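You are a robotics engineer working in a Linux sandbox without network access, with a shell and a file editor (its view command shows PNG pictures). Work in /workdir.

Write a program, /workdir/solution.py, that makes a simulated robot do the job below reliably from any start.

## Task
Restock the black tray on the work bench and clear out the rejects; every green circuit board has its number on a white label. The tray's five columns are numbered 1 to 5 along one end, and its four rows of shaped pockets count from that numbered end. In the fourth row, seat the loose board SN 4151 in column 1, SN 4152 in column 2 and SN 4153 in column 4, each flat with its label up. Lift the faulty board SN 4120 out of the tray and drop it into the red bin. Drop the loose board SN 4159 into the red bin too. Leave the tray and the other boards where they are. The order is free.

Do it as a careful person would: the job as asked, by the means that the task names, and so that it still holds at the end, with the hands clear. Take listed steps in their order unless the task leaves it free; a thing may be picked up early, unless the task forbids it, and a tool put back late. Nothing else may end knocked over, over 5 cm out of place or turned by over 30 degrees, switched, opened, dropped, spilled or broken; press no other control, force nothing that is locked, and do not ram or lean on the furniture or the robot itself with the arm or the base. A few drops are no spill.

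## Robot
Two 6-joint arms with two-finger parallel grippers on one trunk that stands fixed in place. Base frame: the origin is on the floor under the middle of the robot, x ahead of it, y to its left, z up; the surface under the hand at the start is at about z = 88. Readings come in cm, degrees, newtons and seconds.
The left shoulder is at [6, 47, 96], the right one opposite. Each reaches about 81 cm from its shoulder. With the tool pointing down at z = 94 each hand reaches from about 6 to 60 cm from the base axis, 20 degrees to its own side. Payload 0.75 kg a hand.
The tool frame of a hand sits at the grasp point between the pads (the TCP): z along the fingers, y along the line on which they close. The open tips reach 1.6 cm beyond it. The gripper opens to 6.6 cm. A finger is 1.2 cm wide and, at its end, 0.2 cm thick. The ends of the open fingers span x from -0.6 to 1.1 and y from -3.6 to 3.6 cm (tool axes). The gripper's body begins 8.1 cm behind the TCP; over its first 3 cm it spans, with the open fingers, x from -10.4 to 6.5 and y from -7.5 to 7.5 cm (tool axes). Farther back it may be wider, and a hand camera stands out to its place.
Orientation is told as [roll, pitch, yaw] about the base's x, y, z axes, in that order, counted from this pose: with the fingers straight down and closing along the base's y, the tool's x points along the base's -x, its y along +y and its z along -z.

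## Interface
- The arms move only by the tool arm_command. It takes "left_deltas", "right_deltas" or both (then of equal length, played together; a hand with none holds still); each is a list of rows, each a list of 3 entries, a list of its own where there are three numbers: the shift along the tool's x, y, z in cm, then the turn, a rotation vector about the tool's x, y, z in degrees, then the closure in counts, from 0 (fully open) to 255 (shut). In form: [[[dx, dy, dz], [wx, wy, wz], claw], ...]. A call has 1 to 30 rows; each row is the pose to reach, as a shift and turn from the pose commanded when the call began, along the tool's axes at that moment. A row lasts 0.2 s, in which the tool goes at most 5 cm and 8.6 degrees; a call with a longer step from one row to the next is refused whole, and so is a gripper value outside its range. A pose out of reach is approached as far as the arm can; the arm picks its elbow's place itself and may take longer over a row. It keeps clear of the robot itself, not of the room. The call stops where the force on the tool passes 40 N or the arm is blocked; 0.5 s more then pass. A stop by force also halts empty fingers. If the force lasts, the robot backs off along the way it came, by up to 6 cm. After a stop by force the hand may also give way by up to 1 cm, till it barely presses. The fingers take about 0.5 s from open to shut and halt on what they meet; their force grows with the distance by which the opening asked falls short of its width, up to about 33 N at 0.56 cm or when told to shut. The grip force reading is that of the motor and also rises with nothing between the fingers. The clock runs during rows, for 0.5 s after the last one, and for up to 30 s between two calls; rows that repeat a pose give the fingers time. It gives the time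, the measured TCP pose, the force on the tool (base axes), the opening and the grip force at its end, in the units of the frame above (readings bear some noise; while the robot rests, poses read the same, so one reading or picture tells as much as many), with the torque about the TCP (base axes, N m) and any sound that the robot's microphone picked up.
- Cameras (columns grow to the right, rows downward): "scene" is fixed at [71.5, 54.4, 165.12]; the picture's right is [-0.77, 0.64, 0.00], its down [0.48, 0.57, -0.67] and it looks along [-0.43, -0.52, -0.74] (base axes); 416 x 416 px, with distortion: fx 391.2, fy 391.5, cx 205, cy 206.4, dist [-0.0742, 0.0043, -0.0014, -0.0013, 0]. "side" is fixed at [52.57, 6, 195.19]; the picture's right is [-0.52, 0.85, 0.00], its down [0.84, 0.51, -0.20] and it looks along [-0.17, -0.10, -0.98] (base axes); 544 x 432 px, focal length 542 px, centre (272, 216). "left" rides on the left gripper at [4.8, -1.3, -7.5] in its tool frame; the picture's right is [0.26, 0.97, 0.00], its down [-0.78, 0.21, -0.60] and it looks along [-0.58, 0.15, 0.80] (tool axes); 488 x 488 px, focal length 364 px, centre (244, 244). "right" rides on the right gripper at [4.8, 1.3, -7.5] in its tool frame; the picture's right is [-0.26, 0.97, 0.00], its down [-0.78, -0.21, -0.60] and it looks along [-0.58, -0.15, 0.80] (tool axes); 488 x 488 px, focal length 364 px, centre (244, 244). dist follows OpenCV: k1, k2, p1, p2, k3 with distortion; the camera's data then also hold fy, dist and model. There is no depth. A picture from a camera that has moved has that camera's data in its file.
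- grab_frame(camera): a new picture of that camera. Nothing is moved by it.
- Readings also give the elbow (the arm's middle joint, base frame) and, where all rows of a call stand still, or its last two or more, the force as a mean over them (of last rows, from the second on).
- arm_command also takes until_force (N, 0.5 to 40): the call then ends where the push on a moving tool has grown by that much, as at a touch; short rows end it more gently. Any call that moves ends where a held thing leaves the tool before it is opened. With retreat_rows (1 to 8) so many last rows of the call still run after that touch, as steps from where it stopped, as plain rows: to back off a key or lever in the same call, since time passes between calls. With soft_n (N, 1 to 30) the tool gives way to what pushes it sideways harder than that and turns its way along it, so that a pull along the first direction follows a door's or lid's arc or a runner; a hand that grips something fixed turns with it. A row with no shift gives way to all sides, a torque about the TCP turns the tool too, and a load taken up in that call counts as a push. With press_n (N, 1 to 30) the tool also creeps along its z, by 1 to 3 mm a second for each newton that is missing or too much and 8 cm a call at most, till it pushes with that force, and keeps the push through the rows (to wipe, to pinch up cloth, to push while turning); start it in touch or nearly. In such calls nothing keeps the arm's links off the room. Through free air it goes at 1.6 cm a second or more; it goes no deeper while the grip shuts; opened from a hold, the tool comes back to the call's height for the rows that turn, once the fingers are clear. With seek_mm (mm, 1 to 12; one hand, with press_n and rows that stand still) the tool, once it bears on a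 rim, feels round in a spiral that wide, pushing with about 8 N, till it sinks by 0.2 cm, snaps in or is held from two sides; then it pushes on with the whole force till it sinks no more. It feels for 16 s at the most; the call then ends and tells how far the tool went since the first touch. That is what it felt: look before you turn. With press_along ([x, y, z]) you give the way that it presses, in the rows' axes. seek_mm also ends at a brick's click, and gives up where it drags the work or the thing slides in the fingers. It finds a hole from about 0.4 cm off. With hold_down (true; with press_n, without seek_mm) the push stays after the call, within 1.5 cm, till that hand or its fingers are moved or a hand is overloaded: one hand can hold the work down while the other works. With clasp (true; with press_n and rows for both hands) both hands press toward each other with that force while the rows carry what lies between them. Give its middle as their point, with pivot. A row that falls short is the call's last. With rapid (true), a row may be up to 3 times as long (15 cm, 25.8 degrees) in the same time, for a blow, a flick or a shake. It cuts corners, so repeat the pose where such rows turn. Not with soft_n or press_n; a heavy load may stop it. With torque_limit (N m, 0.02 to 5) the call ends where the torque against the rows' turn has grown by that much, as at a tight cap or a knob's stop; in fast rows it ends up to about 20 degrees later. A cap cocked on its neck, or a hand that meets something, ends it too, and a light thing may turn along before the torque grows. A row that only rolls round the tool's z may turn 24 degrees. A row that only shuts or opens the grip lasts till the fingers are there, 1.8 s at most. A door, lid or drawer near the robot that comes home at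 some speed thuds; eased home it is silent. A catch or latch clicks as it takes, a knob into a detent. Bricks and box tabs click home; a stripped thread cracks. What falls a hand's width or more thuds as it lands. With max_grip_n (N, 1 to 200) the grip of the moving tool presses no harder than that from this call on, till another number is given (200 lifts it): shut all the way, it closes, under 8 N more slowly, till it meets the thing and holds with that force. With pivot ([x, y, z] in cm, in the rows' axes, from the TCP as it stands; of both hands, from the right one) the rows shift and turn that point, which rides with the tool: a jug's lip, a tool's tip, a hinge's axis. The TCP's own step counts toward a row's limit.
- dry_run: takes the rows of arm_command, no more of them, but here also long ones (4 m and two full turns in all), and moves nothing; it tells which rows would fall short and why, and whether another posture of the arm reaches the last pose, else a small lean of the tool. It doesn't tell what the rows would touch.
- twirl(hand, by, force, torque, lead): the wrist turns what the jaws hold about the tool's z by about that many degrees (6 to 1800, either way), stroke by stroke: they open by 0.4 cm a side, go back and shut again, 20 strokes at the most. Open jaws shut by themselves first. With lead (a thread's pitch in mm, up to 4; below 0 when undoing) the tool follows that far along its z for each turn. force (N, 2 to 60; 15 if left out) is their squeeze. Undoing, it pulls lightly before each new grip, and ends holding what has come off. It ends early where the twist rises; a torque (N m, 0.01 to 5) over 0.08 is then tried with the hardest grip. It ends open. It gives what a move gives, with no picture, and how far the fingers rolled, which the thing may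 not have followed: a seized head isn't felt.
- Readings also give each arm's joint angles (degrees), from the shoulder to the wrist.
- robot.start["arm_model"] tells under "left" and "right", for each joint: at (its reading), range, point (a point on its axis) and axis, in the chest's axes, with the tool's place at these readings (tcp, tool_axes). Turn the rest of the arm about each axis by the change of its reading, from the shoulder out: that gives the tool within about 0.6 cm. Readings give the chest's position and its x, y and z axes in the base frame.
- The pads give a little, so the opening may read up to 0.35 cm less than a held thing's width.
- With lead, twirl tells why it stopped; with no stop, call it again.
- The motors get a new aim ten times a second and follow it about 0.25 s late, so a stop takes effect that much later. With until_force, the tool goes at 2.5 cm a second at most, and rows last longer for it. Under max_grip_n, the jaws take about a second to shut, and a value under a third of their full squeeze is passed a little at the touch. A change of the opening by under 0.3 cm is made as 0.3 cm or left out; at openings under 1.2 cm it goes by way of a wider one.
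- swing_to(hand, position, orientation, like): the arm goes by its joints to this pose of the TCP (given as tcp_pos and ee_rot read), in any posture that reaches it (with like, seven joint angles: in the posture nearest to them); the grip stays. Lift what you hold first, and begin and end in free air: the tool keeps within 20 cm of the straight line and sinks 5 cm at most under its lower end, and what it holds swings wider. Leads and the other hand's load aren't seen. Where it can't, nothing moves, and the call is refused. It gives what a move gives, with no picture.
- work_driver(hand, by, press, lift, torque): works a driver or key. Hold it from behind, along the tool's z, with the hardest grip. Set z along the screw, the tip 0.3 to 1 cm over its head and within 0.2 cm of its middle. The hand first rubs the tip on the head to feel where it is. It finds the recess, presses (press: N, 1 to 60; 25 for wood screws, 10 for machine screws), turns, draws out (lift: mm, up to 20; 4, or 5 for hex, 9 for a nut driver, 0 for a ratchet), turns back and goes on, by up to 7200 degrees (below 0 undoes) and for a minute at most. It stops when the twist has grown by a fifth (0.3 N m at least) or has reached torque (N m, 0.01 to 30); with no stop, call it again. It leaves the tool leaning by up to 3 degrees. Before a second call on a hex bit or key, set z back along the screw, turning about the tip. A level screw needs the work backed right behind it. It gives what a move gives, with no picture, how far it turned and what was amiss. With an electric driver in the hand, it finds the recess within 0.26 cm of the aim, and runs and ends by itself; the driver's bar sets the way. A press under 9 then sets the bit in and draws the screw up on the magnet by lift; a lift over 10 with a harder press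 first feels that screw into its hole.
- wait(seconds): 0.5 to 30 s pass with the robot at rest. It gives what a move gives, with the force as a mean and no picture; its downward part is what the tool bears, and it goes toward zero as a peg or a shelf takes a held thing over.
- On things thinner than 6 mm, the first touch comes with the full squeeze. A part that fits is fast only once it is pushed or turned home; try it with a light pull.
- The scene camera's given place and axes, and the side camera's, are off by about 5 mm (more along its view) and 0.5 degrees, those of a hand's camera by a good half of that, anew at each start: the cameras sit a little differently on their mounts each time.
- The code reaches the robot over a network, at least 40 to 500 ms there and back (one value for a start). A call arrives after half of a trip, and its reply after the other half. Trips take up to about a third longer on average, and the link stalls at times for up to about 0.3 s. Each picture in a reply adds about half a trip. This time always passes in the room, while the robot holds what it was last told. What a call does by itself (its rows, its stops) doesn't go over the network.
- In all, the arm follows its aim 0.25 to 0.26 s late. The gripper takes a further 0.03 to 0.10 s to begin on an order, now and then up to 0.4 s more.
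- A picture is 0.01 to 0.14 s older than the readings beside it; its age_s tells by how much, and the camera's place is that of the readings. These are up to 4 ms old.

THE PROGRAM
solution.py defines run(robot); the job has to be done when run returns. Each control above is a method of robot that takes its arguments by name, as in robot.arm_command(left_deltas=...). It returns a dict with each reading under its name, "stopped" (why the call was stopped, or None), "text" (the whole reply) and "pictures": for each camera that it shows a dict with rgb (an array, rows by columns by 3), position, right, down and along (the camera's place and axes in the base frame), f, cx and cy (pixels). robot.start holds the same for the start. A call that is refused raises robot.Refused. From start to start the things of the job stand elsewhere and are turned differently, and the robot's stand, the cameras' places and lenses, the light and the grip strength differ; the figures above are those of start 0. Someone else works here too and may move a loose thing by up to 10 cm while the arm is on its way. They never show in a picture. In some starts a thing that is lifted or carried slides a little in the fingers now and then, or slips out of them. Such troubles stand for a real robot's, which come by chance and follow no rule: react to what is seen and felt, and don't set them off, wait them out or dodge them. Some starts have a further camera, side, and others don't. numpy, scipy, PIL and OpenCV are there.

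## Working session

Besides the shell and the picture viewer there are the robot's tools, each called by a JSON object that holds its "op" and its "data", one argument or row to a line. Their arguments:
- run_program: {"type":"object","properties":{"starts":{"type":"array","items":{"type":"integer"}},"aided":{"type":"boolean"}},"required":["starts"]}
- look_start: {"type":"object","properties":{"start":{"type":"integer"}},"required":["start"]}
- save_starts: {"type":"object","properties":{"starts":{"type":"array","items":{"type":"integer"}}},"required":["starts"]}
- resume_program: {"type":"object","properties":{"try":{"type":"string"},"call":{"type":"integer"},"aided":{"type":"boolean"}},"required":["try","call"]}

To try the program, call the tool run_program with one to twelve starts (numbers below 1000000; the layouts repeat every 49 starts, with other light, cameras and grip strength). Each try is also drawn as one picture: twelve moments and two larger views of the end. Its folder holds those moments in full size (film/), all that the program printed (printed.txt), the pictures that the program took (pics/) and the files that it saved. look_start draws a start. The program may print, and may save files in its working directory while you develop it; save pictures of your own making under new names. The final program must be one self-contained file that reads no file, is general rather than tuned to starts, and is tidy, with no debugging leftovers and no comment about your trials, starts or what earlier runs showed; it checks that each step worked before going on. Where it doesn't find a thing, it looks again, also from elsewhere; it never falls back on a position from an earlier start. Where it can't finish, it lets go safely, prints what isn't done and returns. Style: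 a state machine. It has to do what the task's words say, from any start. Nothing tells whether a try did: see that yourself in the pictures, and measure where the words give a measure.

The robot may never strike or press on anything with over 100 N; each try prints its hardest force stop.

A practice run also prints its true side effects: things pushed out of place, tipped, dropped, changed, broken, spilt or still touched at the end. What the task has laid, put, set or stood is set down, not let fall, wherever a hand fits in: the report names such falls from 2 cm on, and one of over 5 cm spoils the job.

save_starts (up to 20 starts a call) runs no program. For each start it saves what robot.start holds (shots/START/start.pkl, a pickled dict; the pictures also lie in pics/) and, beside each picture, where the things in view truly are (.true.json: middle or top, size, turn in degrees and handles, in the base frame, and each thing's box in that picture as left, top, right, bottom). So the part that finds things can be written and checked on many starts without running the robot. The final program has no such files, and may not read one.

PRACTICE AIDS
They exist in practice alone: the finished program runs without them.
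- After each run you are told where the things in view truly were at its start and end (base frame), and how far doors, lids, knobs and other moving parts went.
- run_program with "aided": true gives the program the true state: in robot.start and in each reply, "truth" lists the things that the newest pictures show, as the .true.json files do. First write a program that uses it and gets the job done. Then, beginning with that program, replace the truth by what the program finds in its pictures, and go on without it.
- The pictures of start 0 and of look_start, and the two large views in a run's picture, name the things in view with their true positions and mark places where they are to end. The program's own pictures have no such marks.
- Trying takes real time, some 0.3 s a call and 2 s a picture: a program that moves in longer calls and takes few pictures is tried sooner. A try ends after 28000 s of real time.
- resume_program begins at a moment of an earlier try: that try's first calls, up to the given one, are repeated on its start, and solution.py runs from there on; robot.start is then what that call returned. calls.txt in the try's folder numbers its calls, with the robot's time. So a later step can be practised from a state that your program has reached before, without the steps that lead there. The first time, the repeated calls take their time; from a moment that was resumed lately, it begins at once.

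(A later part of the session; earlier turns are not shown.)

```bash
cd /workdir && cat src/70_job.py
```

```text
# ---------------------------------------------------------------- views

# Rays of a hand's camera that pass the fingers, and that also pass a held board.
ABOVE_FINGERS, BESIDE_LOAD = (0, -0.38, 1), (-0.3, -0.45, 1)
# Poses that show the fingers against the bench: x, y on the arm's own side, pitch, and yaw toward that side.
BACKDROPS = [(32, 42, 0, 0), (30, 44, 20, 35), (25, 48, 20, 0), (34, 36, 20, -35), (36, 52, 10, 60), (24, 36, 10, -20)]
# Views of the tray that calibrate an arm: x and height in the tray's frame, pitch and yaw.
TRAY_VIEWS = [(-18, 14, 28, 0), (-18, 12, 15, -45), (-19, 10, 0, -90), (-14, 16, 22, -80), (-22, 20, 12, 15),
              (-20, 16, 20, -25), (-16, 13, 10, -65), (-22, 12, 10, 0)]
# Places from which the bench is searched, in the tray's frame, on each arm's side.
LOOKOUTS = [(-16, 30), (-16, 43), (-4, 34), (-28, 34), (-20, 9), (-4, 9), (-4, 50), (-28, 52), (-36, 10)]
# Views round the place where a board was last: shift in x and y, and yaw.
TRAIL = [(0, 0, -90), (0, 0, 0), (0, 0, 70), (0, 9, -90), (0, -9, -90), (9, 0, 0), (-9, 0, 0)]


def viewpoint(arm, point, z, yaw, ray):
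    """A pose of the tool whose camera, at the height z, has the point on this ray; or as near to that as can be."""
    for pitch in (20, 10, 0):
        R = downward(pitch, yaw)
        for _ in range(4):
            sight = R @ arm.mount[:3, :3] @ ray
            position = point + sight * (z - point[2]) / min(sight[2], -0.5) - R @ arm.mount[:3, 3]
            out = (position - arm.shoulder) * (1, 1, 0)
            position += out * (np.clip(np.linalg.norm(out), 22, 62) / np.linalg.norm(out) - 1)
            T = arm.aloft(pose(R, position))
            R = T[:3, :3]
        if arm.solve(T) is not None:
            break
    return T


# ---------------------------------------------------------------- the job

MAX_TRIES, MAX_VISITS, MAX_MISHAPS, MAX_SETBACKS = 10, 3, 3, 30
NEARBY = 14.0


class Order:
    def __init__(self, number, from_tray, destination):
        self.number, self.from_tray, self.destination = number, from_tray, destination
        self.done = self.reviewed = False
        self.board = self.home = self.lost_at = None
        self.tries, self.failures = 0, []

    def __str__(self):
        if self.destination == BIN:
            return f'SN {self.number} into the bin'
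        return f'SN {self.number} into row {self.destination[0]}, column {self.destination[1]}'


class Job:
    """The state machine: each state is a method that returns the next one."""

    def __init__(self, robot):
        self.arms = [Arm(robot, 'left'), Arm(robot, 'right')]
        self.scene = Scene(robot, self.arms)
        self.orders = [Order(*order) for order in ORDERS]
        self.arm = self.order = self.board = self.grip = None
        self.preview = None                     # the tray as it was seen from above the pocket
        self.lookouts = []                      # views still to be taken of the whole bench,
        self.trail, self.trail_at = [], None    # and round the place where a board was lost
        self.setbacks, self.mishaps, self.calibrated = 0, 0, False

    def run(self):
        state = self.make_room
        while state:
            try:
                state = state()
            except Setback as setback:
                print(f'Setback in {state.__name__}: {setback}')
                self.setbacks += 1
                state = self.recover if self.setbacks < MAX_SETBACKS + 5 else None
        undone = [str(order) for order in self.orders if not order.done]
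        print('Not done: ' + '; '.join(undone) if undone else 'The job is done.')

    # -- helpers

    def park(self, arm):
        arm.travel(pose(downward(0, 0), (32, arm.side * 42, BENCH + 23)))

    def use(self, arm):
        """Makes this arm the working one; the other gets out of its way. Both keep above all known boards."""
        tops = [apply(board.pose, BOARD_BOX)[:, 2].max() for board in self.scene.boards if not board.missing]
        for each in self.arms:
            each.cruise = max([CRUISE - 2] + tops) + 2
        if self.arm not in (None, arm):
            self.park(self.arm)
        self.arm = arm
        return arm

    def nearest_arm(self, point):
        return min(self.arms, key=lambda arm: np.linalg.norm(arm.shoulder - point))

    def look_from(self, arm, T):
        self.use(arm).travel(T)
        return self.scene.look(arm)

    def look_at(self, arm, point, z, yaw):
        """A picture of this point from the height z, with the fingers out of the way if they are empty."""
        self.use(arm).rise()
        if arm.load is None:
            arm.set_opening(FULL_OPENING)
        return self.look_from(arm, viewpoint(arm, point, z, yaw, ABOVE_FINGERS if arm.load is None else BESIDE_LOAD))

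    def survey(self, point, yaw, height=33):
        """Looks down at this point from high up, with the nearer arm, and takes in all that is there."""
        arm = self.nearest_arm(point)
        self.scene.scan(arm, self.look_at(arm, point, self.scene.bench + height, yaw))

    def measure_bin(self, arm, yaw=0):
        """Looks at the bin from more and more sides until its pose is certain."""
        scene, views = self.scene, []
        for offset, height in ((0, 32), (-90, 32), (70, 32), (-45, 37)):
            views.append(self.look_at(arm, scene.bin[:3, 3] + (0, 0, BIN_HEIGHT), scene.bench + height, yaw + offset))
            if scene.spot_bin(views):
                return True
        return False

    def start_trail(self, point):
        self.trail_at = np.array([point[0], point[1], self.scene.bench + 3])
        self.trail = list(TRAIL)

    def lose(self, point):
        """The board has left the fingers above this point; what lay round there has to be seen anew."""
        scene, self.arm.load = self.scene, None
        scene.boards = [board for board in scene.boards if level_distance(board.place, point) > NEARBY]
        self.order.lost_at = point
        self.start_trail(point)

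    def open_orders(self):
        return [order for order in self.orders if not order.done and order.tries < MAX_TRIES]

    def seat_of(self, order):
        return None if order.destination == BIN else self.scene.tray @ seat(*order.destination)

    # -- states: getting ready

    def make_room(self):
        for arm in self.arms:
            arm.set_opening(FULL_OPENING)
            self.park(arm)
        return self.check_cameras

    def check_cameras(self):
        """Finds each camera's place on its hand."""
        for arm in self.arms:
            for x, y, pitch, yaw in BACKDROPS:
                if arm in self.scene.open_views:
                    arm.travel(pose(downward(pitch, arm.side * yaw), (x, arm.side * y, BENCH + 23)))
                    self.scene.look(arm)
        return self.locate_tray

    def locate_tray(self):
        for x, y, yaw in itertools.product((32, 42), (10, -10, 25, -25), (0, -40)):
            arm = self.arms[y < 0]
            view = self.look_from(arm, pose(downward(10, yaw), (x, y, BENCH + 27)))
            self.scene.search_tray(arm, view, self.scene.search(view))
            if self.scene.tray_seen:
                return self.calibrate
        print('The tray was not found.')
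        return self.finish

    def calibrate(self):
        """Shows the tray to each arm in several postures, then looks over both sides of the bench."""
        scene = self.scene
        for arm in sorted(self.arms, key=lambda arm: arm is not self.arm):
            for x, height, pitch, yaw in TRAY_VIEWS:
                T = pose(downward(pitch, yaw), apply(scene.tray, (x, 3 + 9 * arm.side, height)))
                if sum(fix.arm is arm for fix in scene.tray_fixes) < 5 and arm.solve_about(T) is not None:
                    view = self.look_from(arm, T)
                    if not scene.tray_seen:
                        scene.search_tray(arm, view, scene.search(view))
                    if scene.tray_seen:
                        scene.tray_fixes.append(scene.tray_fix)
                        scene.calibrate()
            if sum(fix.arm is arm for fix in scene.tray_fixes) < 3 and self.setbacks < 3:
                raise Setback(f'the {arm.name} camera saw too little of the tray')
        self.calibrated = True
        self.lookouts = [(apply(scene.tray, (x, side * y, 0)), yaw)
                         for yaw in (0, -50) for x, y in LOOKOUTS for side in (1, -1)]
        side = self.arm.side
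        for y in (33 * side, -33 * side, -11 * side):
            self.survey(apply(scene.tray, (-14, y, 0)), 0)
        return self.choose

    # -- states: finding the next board

    def urgency(self, board, orders):
        """How soon this board deserves a close look (least first); None if it doesn't."""
        scene, place = self.scene, board.place
        if board.visits >= MAX_VISITS or board.number not in [None] + [order.number for order in orders]:
            return None
        pocket = scene.pocket_of(board)
        if self.trail:
            away = level_distance(place, self.trail_at)
            return away if away < NEARBY and not (board.missing or board.visits or pocket and self.trail == TRAIL[1:]) else None
        if board.number is None and not any(o.lost_at is not None and level_distance(o.lost_at, place) < NEARBY for o in orders):
            if scene.in_bin(board) or pocket and not any(order.from_tray or pocket == order.destination for order in orders):
                return None
        arm = self.nearest_arm(place)
        return 100 * (pocket is not None) + 60 * (arm is not self.arm) + 150 * board.missing + level_distance(place, arm.shoulder)

    def choose(self):
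        scene, orders = self.scene, self.open_orders()
        if not orders:
            return self.review
        if not scene.bin_sure and self.lookouts and not self.trail:
            return self.search
        ranked = [(urgency, board) for board in scene.boards if (urgency := self.urgency(board, orders)) is not None]
        if ranked and self.trail != TRAIL:
            self.board = min(ranked, key=lambda entry: entry[0])[1]
            return self.inspect
        return self.seek if self.trail else self.search if self.lookouts else self.review

    def seek(self):
        """Looks round the place where a board was lost."""
        x, y, yaw = self.trail.pop(0)
        self.survey(self.trail_at + (x, y, 0), yaw, 28)
        return self.choose

    def search(self):
        """Looks over another part of the bench, or again at a bin that was seen only in part."""
        scene = self.scene
        if scene.bin is not None and not scene.bin_sure:
            if self.measure_bin(self.nearest_arm(scene.bin[:3, 3])):
                return self.choose
            scene.bin = None
        self.survey(*self.lookouts.pop(0))
        return self.choose

    def inspect(self):
        """Reads the board's label from above."""
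        scene, board = self.scene, self.board
        arm = self.use(self.nearest_arm(board.place))
        yaw = yaw_of(board.pose) - 90 + (0, 30, -30)[board.visits]
        board.visits += 1
        view = self.look_at(arm, board.place, arm.cruise + 10.3, yaw)
        if not scene.watch(arm, view, board):
            board.missing = True
            scene.scan(arm, view)
            if board.missing and board.visits == 1 and not self.trail:
                self.start_trail(board.place)
            return self.choose
        return self.peer if board.number is None else self.assign

    def peer(self):
        """Reads a label from close by, with the fingers nearly shut and beside it."""
        scene, arm, board = self.scene, self.arm, self.board
        for yaw in sorted(range(-180, 180, 30), key=abs):
            R = downward(0, yaw_of(board.pose) + 180 + yaw)
            T = arm.within_reach(pose(R, apply(board.pose, LABEL) + (0, 0, 3.5) - R @ (TIP + (2.8, 0, 0))))
            if tilt_of(board.pose) < 25 and np.all(room(scene, arm, T, 1.5)[:3] > (1.5, 1.5, 8)) and arm.solve(T) is not None:
                arm.set_opening(1.5)
                if scene.watch(arm, self.look_from(arm, T), board):
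                    arm.move(T, 0.6)
                    scene.watch(arm, scene.look(arm), board)
                    arm.rise()
                break
        return self.assign

    def assign(self):
        """Takes up the order that this board belongs to, if there is one."""
        scene, board = self.scene, self.board
        order = next((order for order in self.open_orders() if order.number == board.number), None)
        if order is None:
            return self.choose
        self.order, self.trail, board.visits = order, [], 0
        order.board, order.from_tray, order.lost_at = board, False, None
        scene.boards = [other for other in scene.boards if other.number != order.number] + [board]
        order.done = scene.in_bin(board) if order.destination == BIN else scene.seated(board, order.destination)
        return self.choose if order.done else self.prepare

    # -- states: picking

    def prepare(self):
        """Looks at the board's destination while the hand is still empty, and chooses the arm and the grip."""
        scene, order, arms = self.scene, self.order, self.arms
        order.tries += 1
        if order.destination == BIN:
            seen_with_board = scene.tray_fix
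            if scene.bin is None or not self.measure_bin(self.nearest_arm(scene.bin[:3, 3])):
                raise Setback('the bin is not in sight')
            scene.tray_fix = seen_with_board
            arms = sorted(arms, key=lambda arm: arm is not self.arm)
            grips = (plan_grip(scene, [arm], self.board.pose, None, order.failures) for arm in arms)
            self.grip = next((grip for grip in grips if grip and place_in_bin(scene, grip.arm, inv(grip.tool)) is not None), None)
        else:
            self.grip = plan_grip(scene, arms, self.board.pose, self.seat_of(order), order.failures)
        if self.grip is None:
            order.tries += 2
            raise Setback('no grip suits both the board and its destination')
        if order.destination != BIN:
            self.view_pocket(self.grip.arm, self.grip.tool)
            view = self.look_from(self.arm, self.seat_of(order) @ self.grip.tool)
            self.preview = scene.tray_fix
            if scene.pocket_of(self.board) != order.destination and level_distance(self.board.place, self.seat_of(order)[:3, 3]) > 9:
                if view.green_area(self.seat_of(order), 4.2, 2.5) > 5:
                    scene.scan(self.arm, view)
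                    raise Setback('the pocket is not empty')
        return self.approach

    def view_pocket(self, arm, hold):
        """Measures the tray from above the order's pocket; `hold` is the tool's pose in the board's frame."""
        for height, offset in ((13, 0), (17, 25), (21, -25)):
            target = self.seat_of(self.order)
            view = self.look_at(arm, target[:3, 3], CRUISE + height, yaw_of(target @ hold) + 180 + offset)
            if not self.scene.tray_seen:
                self.scene.search_tray(arm, view, self.scene.search(view))
            if self.scene.tray_seen:
                return
        raise Setback('the pocket is not in sight')

    def approach(self):
        """Brings the fingers over the connector."""
        board, planned = self.board, self.board.pose
        arm = self.use(self.grip.arm)
        arm.set_opening(self.grip.opening)
        view = self.look_from(arm, backed(planned, 2.8) @ self.grip.tool)
        if not self.scene.watch(arm, view, board) or np.any(np.greater(gap(planned, board.pose), (1.2, 9))):
            raise Setback('the board is no longer where it was')
        if self.scene.tray_seen:
            self.grip = shape_grip(self.scene, arm, self.grip.way, board.pose, self.seat_of(self.order)) or self.grip
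            arm.set_opening(self.grip.opening)
        return self.take

    def take(self):
        """Lowers the fingers round the connector, checking by eye at each stage, and closes them."""
        scene, arm, board, order, grip = self.scene, self.arm, self.board, self.order, self.grip
        planned = board.pose
        order.failures.append(grip.way)
        for distance, tolerance in ((2.8, 0.5), (1.1, 0.16), (0, 0.2)):
            for attempt in range(5):
                arm.settle(backed(board.pose, distance) @ grip.tool, TIP, tolerance / 2)
                if not scene.watch(arm, scene.look(arm), board) or np.any(np.greater(gap(planned, board.pose), (1.2, 10))):
                    if distance > 1:
                        order.failures.pop()
                    raise Setback('the board has moved')
                error = arm.miss(arm.within_reach(backed(board.pose, distance) @ grip.tool, FULL_REACH), TIP)[0]
                if np.linalg.norm(error) < tolerance * (1 + 0.25 * attempt):
                    break
            else:
                raise Setback('the fingers do not get to the connector')
        if board.number != order.number:
            raise Setback('the label reads differently from close by')
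        if order.home is None:
            order.home = board.pose
        arm.set_opening(0)
        if abs(arm.opening - grip.way.width) > 0.5:
            raise Setback(f'the fingers closed to {arm.opening} cm')
        order.failures.pop()
        scene.boards.remove(board)
        arm.load, self.mishaps = inv(arm.tool) @ board.pose, 0
        return self.lift

    def lift(self):
        arm = self.arm
        arm.move(raised(arm.tool, 2), 0.3)
        self.scene.look(arm)
        return self.carry_to_bin if self.order.destination == BIN else self.carry_to_pocket

    # -- states: seating

    def carry_to_pocket(self):
        scene, arm = self.scene, self.arm
        if self.mishaps:
            self.view_pocket(arm, inv(arm.load))
        else:
            scene.tray_fix = self.preview
        self.use(arm).travel(self.seat_of(self.order) @ inv(arm.load))
        scene.look(arm)
        return self.line_up

    def load_errors(self, target):
        """How far the held board's corners are from those of a board at this pose, along its axes."""
        return apply(inv(target) @ self.arm.tool @ self.arm.load, BOARD_CORNERS) - BOARD_CORNERS

    def aim(self, height):
        """The pose for the held board at this height over its seat; it leaves the outer finger a little more room."""
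        return self.seat_of(self.order) @ flat(0.08, 0, height, 0)

    def line_up(self):
        """Brings the board level and in line with the pocket's rim, just above it."""
        arm = self.arm
        for height, sideways, upright, tolerance in ((3.2, 0.5, 0.6, 0.3), (1.75, 0.1, 0.35, 0.08)):
            for attempt in range(6):
                arm.settle(self.aim(height) @ inv(arm.load), arm.load[:3, 3], tolerance)
                self.scene.look(arm)
                errors = np.abs(self.load_errors(self.aim(height)))
                if errors[:, :2].max() < sideways + 0.02 * attempt and errors[:, 2].max() < upright + 0.05 * attempt:
                    break
            else:
                raise Setback('the board does not line up with the pocket')
        return self.insert

    def insert(self):
        """Lowers the board into the pocket, as far as the fingers have room."""
        scene, arm, opening = self.scene, self.arm, self.grip.way.width + 2 * RELEASE_GAP
        for lowest in np.arange(0, 0.95, 0.1):
            if np.all(room(scene, arm, self.aim(lowest) @ inv(arm.load), opening) > ROOM_NEEDED - (0, 0, 1, 1)):
                break
        else:
            self.mishaps = MAX_MISHAPS
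            raise Setback('the board is held in a way that does not suit the pocket')
        errors = self.load_errors(self.aim(0))
        for height in (max(0.55, lowest), lowest, lowest):
            if errors[:, 2].min() > height + 0.25:
                shift = np.r_[errors[:, :2].mean(axis=0), errors[:, 2].min() - height]
                arm.settle(pose(None, -scene.tray[:3, :3] @ shift) @ arm.tool, arm.load[:3, 3], 0.2)
                scene.look(arm)
                errors = self.load_errors(self.aim(0))
                if np.abs(errors[:, :2]).max() > 0.5 or errors[:, 2].max() > max(height + 0.3, SEAT_DEPTH):
                    raise Setback('the board does not go into the pocket')
        return self.release

    def let_go(self, gap_each_side):
        """Opens the fingers a little and lifts them clear."""
        arm = self.arm
        self.board.fix = Fix(arm, arm.joints, inv(arm.mount) @ arm.load)
        self.scene.boards.append(self.board)
        arm.load = None
        arm.set_opening(self.grip.way.width + 2 * gap_each_side)
        arm.move(raised(arm.tool, 2), 0.3)
        arm.rise()

    def release(self):
        scene, arm = self.scene, self.arm
        self.let_go(RELEASE_GAP)
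        if not scene.watch(arm, scene.look(arm), self.board) or not scene.seated(self.board, self.order.destination):
            raise Setback('the board is not seen to be seated')
        self.order.done = True
        return self.choose

    # -- states: discarding

    def place_in_bin(self):
        goal = place_in_bin(self.scene, self.arm, self.arm.load)
        if goal is None:
            raise Setback('the bin is out of reach')
        return goal

    def carry_to_bin(self):
        scene, arm = self.scene, self.arm
        if not bin_is_at(self.look_from(arm, self.place_in_bin()), scene.bin):
            if not self.measure_bin(arm, yaw_of(arm.tool) + 180):
                raise Setback('the bin is not in sight')
            arm.travel(self.place_in_bin())
        return self.drop

    def drop(self):
        scene, arm = self.scene, self.arm
        arm.settle(self.place_in_bin(), TIP, 0.5)
        self.let_go(0.5)
        scene.boards.remove(self.board)
        if scene.look(arm).green_area(raised(scene.bin, 1), *BIN_INNER) < 8:
            self.lose(scene.bin[:3, 3])
            raise Setback('the board is not seen in the bin')
        self.order.done = True
        return self.choose

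    # -- states: trouble and the end

    def recover(self):
        arm = self.arm
        if arm is None:
            return self.make_room if self.setbacks < 3 else None
        if arm.load is not None and arm.opening < EMPTY:
            self.lose(apply(arm.tool, arm.load[:3, 3]))
        if arm.load is not None:
            self.mishaps += 1
            return self.lift if self.mishaps < MAX_MISHAPS and self.setbacks < MAX_SETBACKS else self.put_back
        if arm.claw == 255:
            arm.set_opening(max(arm.opening + 0.6, 2.2))
        arm.move(arm.within_reach(raised(arm.tool, 3)), 0.5)
        arm.rise()
        if self.setbacks >= MAX_SETBACKS:
            return self.finish
        return self.choose if self.calibrated else self.locate_tray

    def put_back(self):
        """Sets the board down where it first lay; if that fails too, lets it go from as low as the hand gets."""
        arm, home = self.arm, self.order.home
        if self.mishaps <= MAX_MISHAPS + 1:
            self.use(arm).travel(home @ inv(arm.load))
            arm.settle(raised(home, 1.8) @ inv(arm.load), arm.load[:3, 3], 0.2)
            arm.move(raised(arm.tool, -1.6), 0.3)
        self.let_go(RELEASE_GAP)
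        return self.choose if self.setbacks < MAX_SETBACKS else self.finish

    def review(self):
        """Looks once more at each seated board."""
        for order in self.orders:
            if order.done and order.destination != BIN and not order.reviewed and order.tries < MAX_TRIES:
                order.done, order.reviewed, self.board = False, True, order.board
                return self.inspect
        return self.finish

    def finish(self):
        if self.arm:
            self.park(self.arm)
        return None


def run(robot):
    Job(robot).run()
```

```bash
cd /workdir && cat src/28_label.py | cut -c1-200 && cat src/30_board.py src/40_tray.py src/45_bin.py
```

```text
# ---------------------------------------------------------------- the label

SIX = [(9.2, 11.4), (8, 13.1), (6.1, 13.5), (3.3, 12.2), (2, 7), (2.9, 2), (5.9, 0.6), (8.6, 1.7), (9.6, 4.6), (8.6, 7.3),
       (6.1, 8.3), (3.4, 7.4), (2.1, 5.3)]
DIGIT_STROKES = [      # in a cell 11.4 wide; the digits are 14.1 high
    [(5.7, 0.6), (2.8, 2), (1.7, 7), (2.8, 12.1), (5.7, 13.5), (8.6, 12.1), (9.7, 7), (8.6, 2), (5.7, 0.6)],
    [(2.3, 10.9), (6.05, 13.5), (6.05, 0.7), (2.2, 0.7), (9.8, 0.7)],
    [(2.1, 10.6), (3.2, 12.7), (5.7, 13.5), (8.2, 12.7), (9.2, 10.3), (8.2, 7.7), (3.5, 3.6), (1.9, 0.7), (9.7, 0.7)],
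    [(2, 10.8), (3.1, 12.8), (5.7, 13.5), (8.2, 12.7), (9.2, 10.5), (8, 8.2), (4.9, 7.2), (8.4, 6.3), (9.6, 3.9), (8.4, 1.4),
     (5.7, 0.6), (2.9, 1.4), (1.7, 3.3)],
    [(7.9, 0.6), (7.9, 13.5), (1.2, 3.9), (10.2, 3.9)],
    [(9, 13.3), (2.9, 13.3), (2.3, 7), (4, 8.1), (6, 8.4), (8.6, 7.3), (9.6, 4.6), (8.5, 1.7), (5.6, 0.6), (3, 1.2), (1.8, 2.8)],
    SIX,
    [(1.7, 13.3), (9.6, 13.3), (6.3, 7.5), (4.9, 3.4), (4.6, 0.6)],
    [(5.7, 7.3), (3.1, 8.3), (2.2, 10.6), (3.2, 12.8), (5.7, 13.5), (8.2, 12.8), (9.2, 10.6), (8.3, 8.3), (5.7, 7.3), (2.8, 6.3),
     (1.8, 3.9), (2.8, 1.4), (5.7, 0.6), (8.6, 1.4), (9.6, 3.9), (8.6, 6.3), (5.7, 7.3)],
    [(11.4 - x, 14.1 - y) for x, y in SIX]]
LABEL = (3.6, 1.2, 0)
LABEL_GRID = Grid(3.25, 3.925, 0.5, 2.025, 40)
DIGIT_PITCH = 13       # samples of that grid


def digit_pictures(sigma):
    pictures = []
    for stroke in DIGIT_STROKES:
        paper = np.full((170, 194), 255, np.uint8)
        cv2.polylines(paper, [np.int32([(40 + 10 * x, 156 - 10 * y) for x, y in stroke])], False, 0, 16)
        small = cv2.resize(paper.astype(np.float32), (22, 19), interpolation=cv2.INTER_AREA)
        pictures.append(blur(small, sigma)[:, 5:17].copy())
    return pictures


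DIGITS = [digit_pictures(sigma) for sigma in (0.9, 1.3, 1.8)]


def read_label(view, T):
    """Evidence for the ten digits in each of the four places of a label; T is the board's pose (camera frame)."""
    worth = min((28 - np.linalg.norm(apply(T, LABEL)) * 364 / view.K[0, 0]) / 8, 1.5)
    if worth <= 0 or view.rectify(view.clear, T, LABEL_GRID, cv2.INTER_NEAREST).min() == 0:
        return np.zeros((4, 10))
    label = view.rectify(view.rgb, T, LABEL_GRID, cv2.INTER_CUBIC).mean(axis=2)
    readings = []
    for digits in DIGITS:
        match = np.stack([cv2.matchTemplate(label, digit, cv2.TM_CCOEFF_NORMED) for digit in digits])
        shifts = match.shape[2] - 3 * DIGIT_PITCH
        places = np.stack([match[:, :, k * DIGIT_PITCH:k * DIGIT_PITCH + shifts] for k in range(4)])
        total = places.max(axis=1).mean(axis=0)
        row, shift = np.unravel_index(total.argmax(), total.shape)
        readings.append(places[:, :, row, max(shift - 1, 0):shift + 2].max(axis=2))
    scores = max(readings, key=lambda reading: reading.max(axis=1).mean())
    return -np.log(1.02 - scores) * worth * (scores.max(axis=1).min() > 0.68)


def number_from(evidence):
    """The number that the evidence shows, or None while a digit is in doubt."""
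    second, best = np.sort(evidence, axis=1)[:, -2:].T
    return int(evidence.argmax(axis=1) @ [1000, 100, 10, 1]) if (best - second).min() > 0.4 else None

# ---------------------------------------------------------------- the circuit board
# Board frame: origin in the middle of the top face, x from the connector to the label, z up.

BOARD_OUTLINE = np.array([(-4.6, -2.9), (4.6, -2.9), (4.6, 2.9), (-1.4, 2.9), (-1.4, 1.0), (-4.6, 1.0)])
BOARD_CORNERS = np.c_[BOARD_OUTLINE, np.zeros(6)]
BOARD_THICKNESS = 0.16
BOARD_BOX = box_corners(-4.6, 4.6, -2.9, 2.9, -BOARD_THICKNESS, 1.2)
CONNECTOR = (-4.27, -2.56, -2.7, 0.87, 0, 1.2)
TALL_PARTS = [CONNECTOR, (-2.56, -1.95, -2.4, 0.5, 0, 0.7), (1.3, 2.3, -2.4, -1.4, 0, 1.0), (2.9, 3.9, -2.2, -1.2, 0, 1.0)]
LOW_PARTS = [(-0.85, -0.35, -2.05, -0.85, 0, 0.25), (-1.35, -0.6, -0.3, 0.25, 0, 0.3), (-0.92, -0.05, 1.42, 2.52, 0, 0.35),
             (0.65, 1.72, -0.25, 0.8, 0, 0.15), (0.92, 1.52, 1.47, 2.28, 0, 0.35), (1.98, 2.88, 1.76, 2.23, 0, 0.35),
             (2.43, 2.82, -0.82, -0.05, 0, 0.2)]
FACE_GRID = Grid(-5.1, 5.1, -3.4, 3.4, 15)
COARSE = [(5.0, 24, 4, 12), (2.5, 14, 3, 10)]     # stages of alignment: blur, window, stride, rounds
FINE = [(1.3, 8, 2, 8), (0.6, 5, 1, 8)]

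Sighting = namedtuple('Sighting', 'pose match share')


class BoardFinder:
    """Finds boards in a picture by laying the picture of a board's top face over it."""

    def __init__(self):
        face = cv2.imdecode(np.frombuffer(base64.b64decode(BOARD_FACE), np.uint8), cv2.IMREAD_COLOR)
        self.face = features(face[..., ::-1].astype(np.float32))
        body = np.zeros(self.face.shape[:2], np.uint8)
        cv2.fillPoly(body, [np.round(FACE_GRID.pixels(BOARD_OUTLINE) * 16).astype(np.int32)], 1, shift=4)
        self.body = cv2.erode(body, np.ones((3, 3), np.uint8))
        self.kernels = [(yaw, self.kernel(yaw)) for yaw in range(0, 360, 15)]

    def kernel(self, yaw):
        """Matched filter for a turned board, at 3 samples a cm; a perfect match gives about 1."""
        grid = Grid(-6.5, 6.5, -6.5, 6.5, 3)
        H = np.linalg.inv(FACE_GRID.to_plane) @ flat(0, 0, 0, -yaw)[:3, :3] @ grid.to_plane
        face, body = (cv2.warpPerspective(blur(a, 3), H, grid.size, flags=cv2.INTER_LINEAR | cv2.WARP_INVERSE_MAP)
                      for a in (self.face, self.body.astype(np.float32)))
        around = cv2.dilate(body, np.ones((5, 5)))
        dark = (face[..., 0] - (face[..., 0] * body).sum() / body.sum()) * (body > 0.9)
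        dark -= dark.sum() * body / body.sum()
        green = (face[..., 1] - 0.8 * (face[..., 1] * around).sum() / around.sum()) * around
        return cv2.merge([0.5 * dark / (dark ** 2).sum(), 0.5 * green / (green * face[..., 1]).sum()])

    def usable(self, view, T, fine):
        """Per channel, the samples of the face that this picture shows undisturbed."""
        eye = inv(T)[:3, 3]
        seen = view.rectify(view.clear, T, FACE_GRID, cv2.INTER_NEAREST)
        level = np.ones_like(seen)
        for part in TALL_PARTS + LOW_PARTS if fine else TALL_PARTS[2:]:
            c = box_corners(*part)
            fill_hull(level, FACE_GRID.pixels(c + (c - eye) * c[:, 2:] / (eye[2] - c[:, 2:])), 0)
        if fine:
            inner = seen * cv2.erode(level, np.ones((2, 2), np.uint8)) * self.body
            return cv2.merge([inner, inner]).astype(np.float32)
        return cv2.merge([seen * level * self.body * (FACE_GRID.x > -2.0).astype(np.uint8), seen * level]).astype(np.float32)

    @staticmethod
    def contrast(image, mask, sigma, window, stride):
        """Band-passed copy of an image with the same contrast everywhere; only masked samples count."""
        def shrink(a):
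            return blur(a, sigma)[::stride, ::stride]

        def mean(a):
            return blur(a * weight, window / stride) / (blur(weight, window / stride) + 1e-4)
        weight = shrink(mask)
        band = shrink(image * mask) / (weight + 1e-4)
        band -= mean(band)
        return band / np.sqrt(mean(band ** 2) + np.float32([0.03, 0.006]) ** 2), weight

    def align(self, view, T, stages, prior=None):
        """Refines a board's pose T (camera frame). Gives the pose, the match (-1 to 1) and the share in view.

        `prior` is a pose and six weights that hold the result near it."""
        match = share = 0.0
        for sigma, window, stride, rounds in stages:
            eye = inv(T)[:3, 3]
            if T[2, 3] < 4 or eye[2] < max(2.5, 0.2 * np.linalg.norm(eye)):
                return T, -1.0, 0.0
            fine = stride == 1
            mask = self.usable(view, T, fine)
            share = float((view.rectify(view.clear, T, FACE_GRID, cv2.INTER_NEAREST) * self.body).sum() / self.body.sum())
            if share < 0.12:
                return T, -1.0, share
            coarseness = FACE_GRID.per_cm * T[2, 3] / view.K[0, 0]
            source = blur(view.features, 0.4 / coarseness)
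            model, weight = self.contrast(self.face, mask, math.hypot(sigma, 0.6 * coarseness), window, stride)
            use = weight > 0.6
            x, y = FACE_GRID.x[::stride, ::stride, None], FACE_GRID.y[::stride, ::stride, None]
            for _ in range(rounds):
                seen, _ = self.contrast(view.rectify(source, T, FACE_GRID), mask, sigma, window, stride)
                error = (model - seen) * use
                trust = use * np.float32([1, 0.3 if fine else 1]) / (1 + (blur(error ** 2, 1.5 + 2 / stride) / 0.6) ** 2)
                gx, gy = np.gradient((model + seen) * (0.5 * FACE_GRID.per_cm / stride), axis=(0, 1))
                eye = inv(T)[:3, 3]
                gz = (gx * (x - eye[0]) + gy * (y - eye[1])) / eye[2]
                J = np.stack([gx, gy, gz, gz * y, -gz * x, gy * x - gx * y], -1)[use]
                weighted = J * trust[use][:, None]
                A, b = weighted.T @ J + np.diag([1, 1, 1, 30, 30, 30]), weighted.T @ error[use]
                if prior is not None:
                    off = inv(T) @ prior[0]
                    A += np.diag(prior[1])
                    b += prior[1] * np.r_[off[:3, 3], np.radians(turn_vector(off))]
                step = np.linalg.solve(A, b)
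                step /= max(1, np.abs(step[:3]).max() / 1.0, np.abs(step[3:]).max() / 0.15)
                T = T @ twist(step)
                if np.abs(step[:3]).max() + 4 * np.abs(step[3:]).max() < 0.004 * stride ** 2:
                    break
            channel = use & np.array([True, not fine])
            a, b = model[channel], seen[channel]
            match = float(a @ b / (np.linalg.norm(a) * np.linalg.norm(b) + 1e-6))
        return T, match, share

    def measure(self, view, T, prior=None):
        """The board near the pose T (camera frame) as a Sighting, or None."""
        T, match, _ = self.align(view, T, COARSE, prior)
        if match < 0.45:
            return None
        return self.refine(view, T, prior)

    def refine(self, view, T, prior=None):
        T, match, share = self.align(view, T, FINE, prior)
        return Sighting(T, match, share) if match > 0.55 else None

    def guesses(self, view, z, reach=48):
        """Likely poses (base frame) of boards that lie about level at the height z, the best first."""
        x, y = view.camera[:2, 3]
        grid = Grid(x - reach, x + reach, y - reach, y + reach, 3)
        T = inv(view.camera) @ flat(0, 0, z, 0)
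        ahead = (T[2, 0] * grid.x + T[2, 1] * grid.y + T[2, 3]) > 5
        seen = view.rectify(view.clear, T, grid, cv2.INTER_NEAREST) * ahead
        top = view.rectify(blur(view.features, 40 / (view.camera[2, 3] - z)), T, grid)
        green = top[..., 1] * seen
        dark = (top[..., 0] - blur(top[..., 0] * seen, 5) / (blur(seen.astype(np.float32), 5) + 1e-3)) * seen
        best, best_yaw = np.zeros(seen.shape, np.float32), np.zeros(seen.shape)
        for yaw, kernel in self.kernels:
            score = cv2.filter2D(green, -1, kernel[..., 1]) + cv2.filter2D(dark * (blur(green, 3) > 0.015), -1, kernel[..., 0])
            best_yaw[score > best] = yaw
            best = np.maximum(best, score)
        peaks = np.argwhere((best == cv2.dilate(best, np.ones((9, 9)))) & (best > 0.12) & (blur(green, 4) > 0.015))
        peaks = sorted(map(tuple, peaks), key=lambda at: -best[at])[:24]
        return [flat(grid.x[at], grid.y[at], z, best_yaw[at]) for at in peaks]

    def search(self, view, heights):
        """All boards in a picture, as Sightings."""
        found = []
        for z in heights:
            for guess in self.guesses(view, z):
                if any(np.linalg.norm(view.pixels(s.pose[:3, 3]) - view.pixels((inv(view.camera) @ guess)[:3, 3]))
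                       < 2.5 * view.K[0, 0] / s.pose[2, 3] for s in found):
                    continue
                for yaw in (0, 180, 25, -25):
                    sighting = self.measure(view, inv(view.camera) @ guess @ flat(0, 0, 0, yaw))
                    if sighting:
                        if all(gap(sighting.pose, s.pose)[0] > 2.5 for s in found):
                            found.append(sighting)
                        break
        return found


# ---------------------------------------------------------------- the tray
# Tray frame: origin in the middle of the insert's top, x toward the numbered end, y toward column 5.

POCKETS = [(row, column) for row in range(1, 5) for column in range(1, 6)]
INSERT_HEIGHT = 4.35
SEAT_DEPTH = 1.09
TRAY_OUTER, TRAY_INNER, TRAY_RIM = (29.0, 21.0), (27.3, 19.3), 3.2
POCKET_OUTLINE = [[(-4.9, -2.6), (-4.9, -2.0)], [(-4.95, -1.87), (-5.25, -1.77), (-5.5, -1.4), (-5.55, -1.0), (-5.5, -0.6),
                  (-5.25, -0.23), (-4.95, -0.13)], [(-4.9, 0.0), (-4.9, 0.7)], [(-4.35, 1.24), (-1.8, 1.24)],
                  [(-1.68, 1.35), (-1.68, 2.6)], [(-1.1, 3.15), (4.35, 3.15)], [(4.9, 2.6), (4.9, -2.6)],
                  [(4.35, -3.15), (-4.35, -3.15)]]


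def pocket_middle(row, column):
    return np.transpose([16.2 - 11.2 * (row - 1), 7.35 * (column - 3), 0 * row])


def seat(row, column):
    """Pose of a seated board in the tray's frame."""
    return pose(None, pocket_middle(row, column) - (0, 0, SEAT_DEPTH))


def insert_distance(points):
    """The least distance of points (tray frame) from the insert with its pockets; height counts fourfold."""
    row = np.clip(np.round(1 + (16.2 - points[:, 0]) / 11.2), 1, 4)
    column = np.clip(np.round(3 + points[:, 1] / 7.35), 1, 5)
    x, y = (points - pocket_middle(row, column))[:, :2].T
    beside = [-box_distance(np.c_[x, y], -4.9, 4.9, -3.15, 1.24), -box_distance(np.c_[x, y], -1.68, 4.9, -3.15, 3.15),
              beyond(*(np.abs(points[:, :2]) - TRAY_OUTER).T)]
    return beyond(np.max(beside, axis=0), 4 * points[:, 2]).min()


def pocket_edges(cells):
    """Points and tangents on the rims of these pockets."""
    points, tangents = [], []
    for line in POCKET_OUTLINE:
        line = np.c_[line, np.zeros(len(line))]
        for a, b in zip(line, line[1:]):
            n = max(1, round(np.linalg.norm(b - a) / 0.35))
            points += [a + (k + 0.5) / n * (b - a) for k in range(n)]
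            tangents += [(a - b) / np.linalg.norm(b - a)] * n
    return np.vstack([points + pocket_middle(*cell) for cell in cells]), np.vstack([tangents] * len(cells))


def spread(point, shift, angle):
    """Covariance of a pose that is uncertain by `shift` cm and `angle` degrees about this point of its frame."""
    lever = np.eye(6)
    lever[:3, 3:] = np.cross(np.eye(3), point)
    return lever @ np.diag([shift ** 2] * 3 + [math.radians(angle) ** 2] * 3) @ lever.T


def fit_pockets(view, T, cells, reaches, covariance):
    """Fits pocket rims, starting from the tray's pose T (camera frame) with this covariance.

    Gives the pose, for each pocket the number of points looked for and found, and the new covariance."""
    points, tangents = pocket_edges(cells)

    def shown(T):
        P = apply(T, points)
        at = view.pixels(P)
        ok = (P[:, 2] > 3) & view.inside(at, 6) & (np.linalg.norm(P, axis=1) < min(60, 2.6 * inv(T)[2, 3]))
        ok[ok] = view.clear[at[ok, 1].astype(int), at[ok, 0].astype(int)] > 0
        return ok
    image = view.features[..., 0] - 12 * np.maximum(view.features[..., 1] - 0.02, 0)
    prior = np.linalg.inv(covariance)
    T, looked, found, information = fit_edges(view, image, T, points, tangents, reaches, (T, prior), shown)
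    return T, *(a.reshape(len(cells), -1).sum(axis=1) for a in (looked, found)), np.linalg.inv(prior + information / 4)


def find_tray(view, sightings, expected=None):
    """The tray's pose (camera frame), from a board in one of its pockets and the extent of the pockets' lattice.

    A roughly expected pose helps where the picture shows too little of the lattice's ends."""
    cells = [(row, column) for row in range(-3, 6) for column in range(-4, 7)]
    for sighting in sorted(sightings, key=lambda s: s.pose[2, 3] / s.share):
        T = sighting.pose @ inv(seat(1, 1))
        for span, reaches in ((0, (5, 3)), (1, (7, 4)), (2, (7, 4)), (5, (5, 3))):
            near = [cell for cell in cells if max(abs(cell[0] - 1), abs(cell[1] - 1)) <= span]
            T, looked, found, _ = fit_pockets(view, T, near, reaches, spread(pocket_middle(1, 1), 0.5, 1))
            if found[near.index((1, 1))] < max(20, 0.5 * looked[near.index((1, 1))]):
                break
        else:
            support = dict(zip(cells, found - 0.35 * looked))
            scores = {p: sum(support[r - p[0] + 1, c - p[1] + 1] for r, c in POCKETS) for p in POCKETS}
            for pocket in POCKETS if expected is not None else ():
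                scores[pocket] += 40 * (gap(expected @ seat(*pocket), sighting.pose)[0] < 3.5)
            second, best = sorted(POCKETS, key=scores.get)[-2:]
            if scores[best] > 100 and scores[best] - scores[second] > 25:
                return T @ seat(1, 1) @ inv(seat(*best))
    return None
# ---------------------------------------------------------------- the bin
# Bin frame: origin in the middle of its foot, x along its long side.

BIN_OUTER, BIN_INNER, BIN_HEIGHT = (8.0, 5.75), (7.4, 5.15), 6.0
BIN_BOX = box_corners(-BIN_OUTER[0], BIN_OUTER[0], -BIN_OUTER[1], BIN_OUTER[1], 0, BIN_HEIGHT)
BIN_STEPS = np.vstack([np.zeros(3), np.diag([1, 1, 8]), -np.diag([1, 1, 8])])      # in x, y and yaw


def red_on_level(view, grid, z):
    """What a picture shows of a level plane, and which of that is red."""
    r, g, b = cv2.split(blur(view.rgb, 1))
    T = inv(view.camera) @ flat(0, 0, z, 0)
    seen = view.rectify(view.clear, T, grid, cv2.INTER_NEAREST) * (T[2, 0] * grid.x + T[2, 1] * grid.y + T[2, 3] > 3)
    return seen, seen * view.rectify((r - np.maximum(g, b) > 0.2 * (r + 30)).astype(np.uint8), T, grid, cv2.INTER_NEAREST)


def red_patch(views, z):
    """The middle of the largest red patch in these pictures, if it is large enough to be part of the bin."""
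    x, y = views[-1].camera[:2, 3]
    grid = Grid(x - 45, x + 45, y - 45, y + 45, 2)
    red = np.max([red_on_level(view, grid, z)[1] for view in views], axis=0)
    _, labels = cv2.connectedComponents(cv2.dilate(red, np.ones((7, 7), np.uint8)))
    patch = (labels == np.bincount(labels[red > 0], minlength=1).argmax()) & (red > 0)
    return (grid.x[patch].mean(), grid.y[patch].mean()) if patch.sum() > 30 * grid.per_cm ** 2 else None


class BinEvidence:
    """What some pictures show of red things round a place, in the plane of the bin's rim."""

    def __init__(self, views, bench, middle):
        self.bench = bench
        self.grid = Grid(middle[0] - 17, middle[0] + 17, middle[1] - 17, middle[1] + 17, 4)
        self.layers = [(view.camera[:3, 3], *red_on_level(view, self.grid, bench + BIN_HEIGHT)) for view in views]
        self.red_area = sum(red.sum() for _, _, red in self.layers) / self.grid.per_cm ** 2

    def mismatch(self, place):
        """The area that is red outside the outline of a bin at this x, y and yaw, or not red just inside it."""
        P = apply(flat(place[0], place[1], self.bench, place[2]), BIN_BOX)
        count = 0
        for eye, seen, red in self.layers:
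            outline = np.zeros_like(red)
            fill_hull(outline, self.grid.pixels(eye + (P - eye) * (eye[2] - P[:, 2].max()) / (eye[2] - P[:, 2:])), 1)
            border = outline - cv2.erode(outline, np.ones((13, 13), np.uint8))
            count += cv2.countNonZero(red & (1 - outline) | border & (seen - red))
        return count / self.grid.per_cm ** 2

    def climb(self, place):
        for size in (1, 0.5, 0.25, 0.12):
            for _ in range(10):
                step = min(size * BIN_STEPS, key=lambda step: self.mismatch(place + step))
                place = place + step
                if not step.any():
                    break
        return place


def find_bin(views, bench):
    """The pose (base frame) of the red bin and whether the pictures leave no doubt about it; None without a bin."""
    middle = red_patch(views, bench + BIN_HEIGHT)
    if middle is None:
        return None
    evidence = BinEvidence(views, bench, middle)
    places = [evidence.climb(np.array([*middle, yaw])) for yaw in range(0, 180, 30)]
    best = min(places, key=evidence.mismatch)
    rivals = [best + step for step in BIN_STEPS[1:]]
    rivals += [p for p in places if level_distance(p, best) > 1.2 or abs(wrap(2 * (p[2] - best[2]))) > 20]
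    least = evidence.mismatch(best)
    return flat(best[0], best[1], bench, best[2]), least < 0.12 * evidence.red_area and min(map(evidence.mismatch, rivals)) > least + 4


def bin_is_at(view, T):
    """Whether a picture shows the bin at this pose (base frame)."""
    evidence = BinEvidence([view], T[2, 3], T[:2, 3])
    return evidence.red_area > 8 and evidence.mismatch((*T[:2, 3], yaw_of(T))) < 4 + 0.15 * evidence.red_area
```

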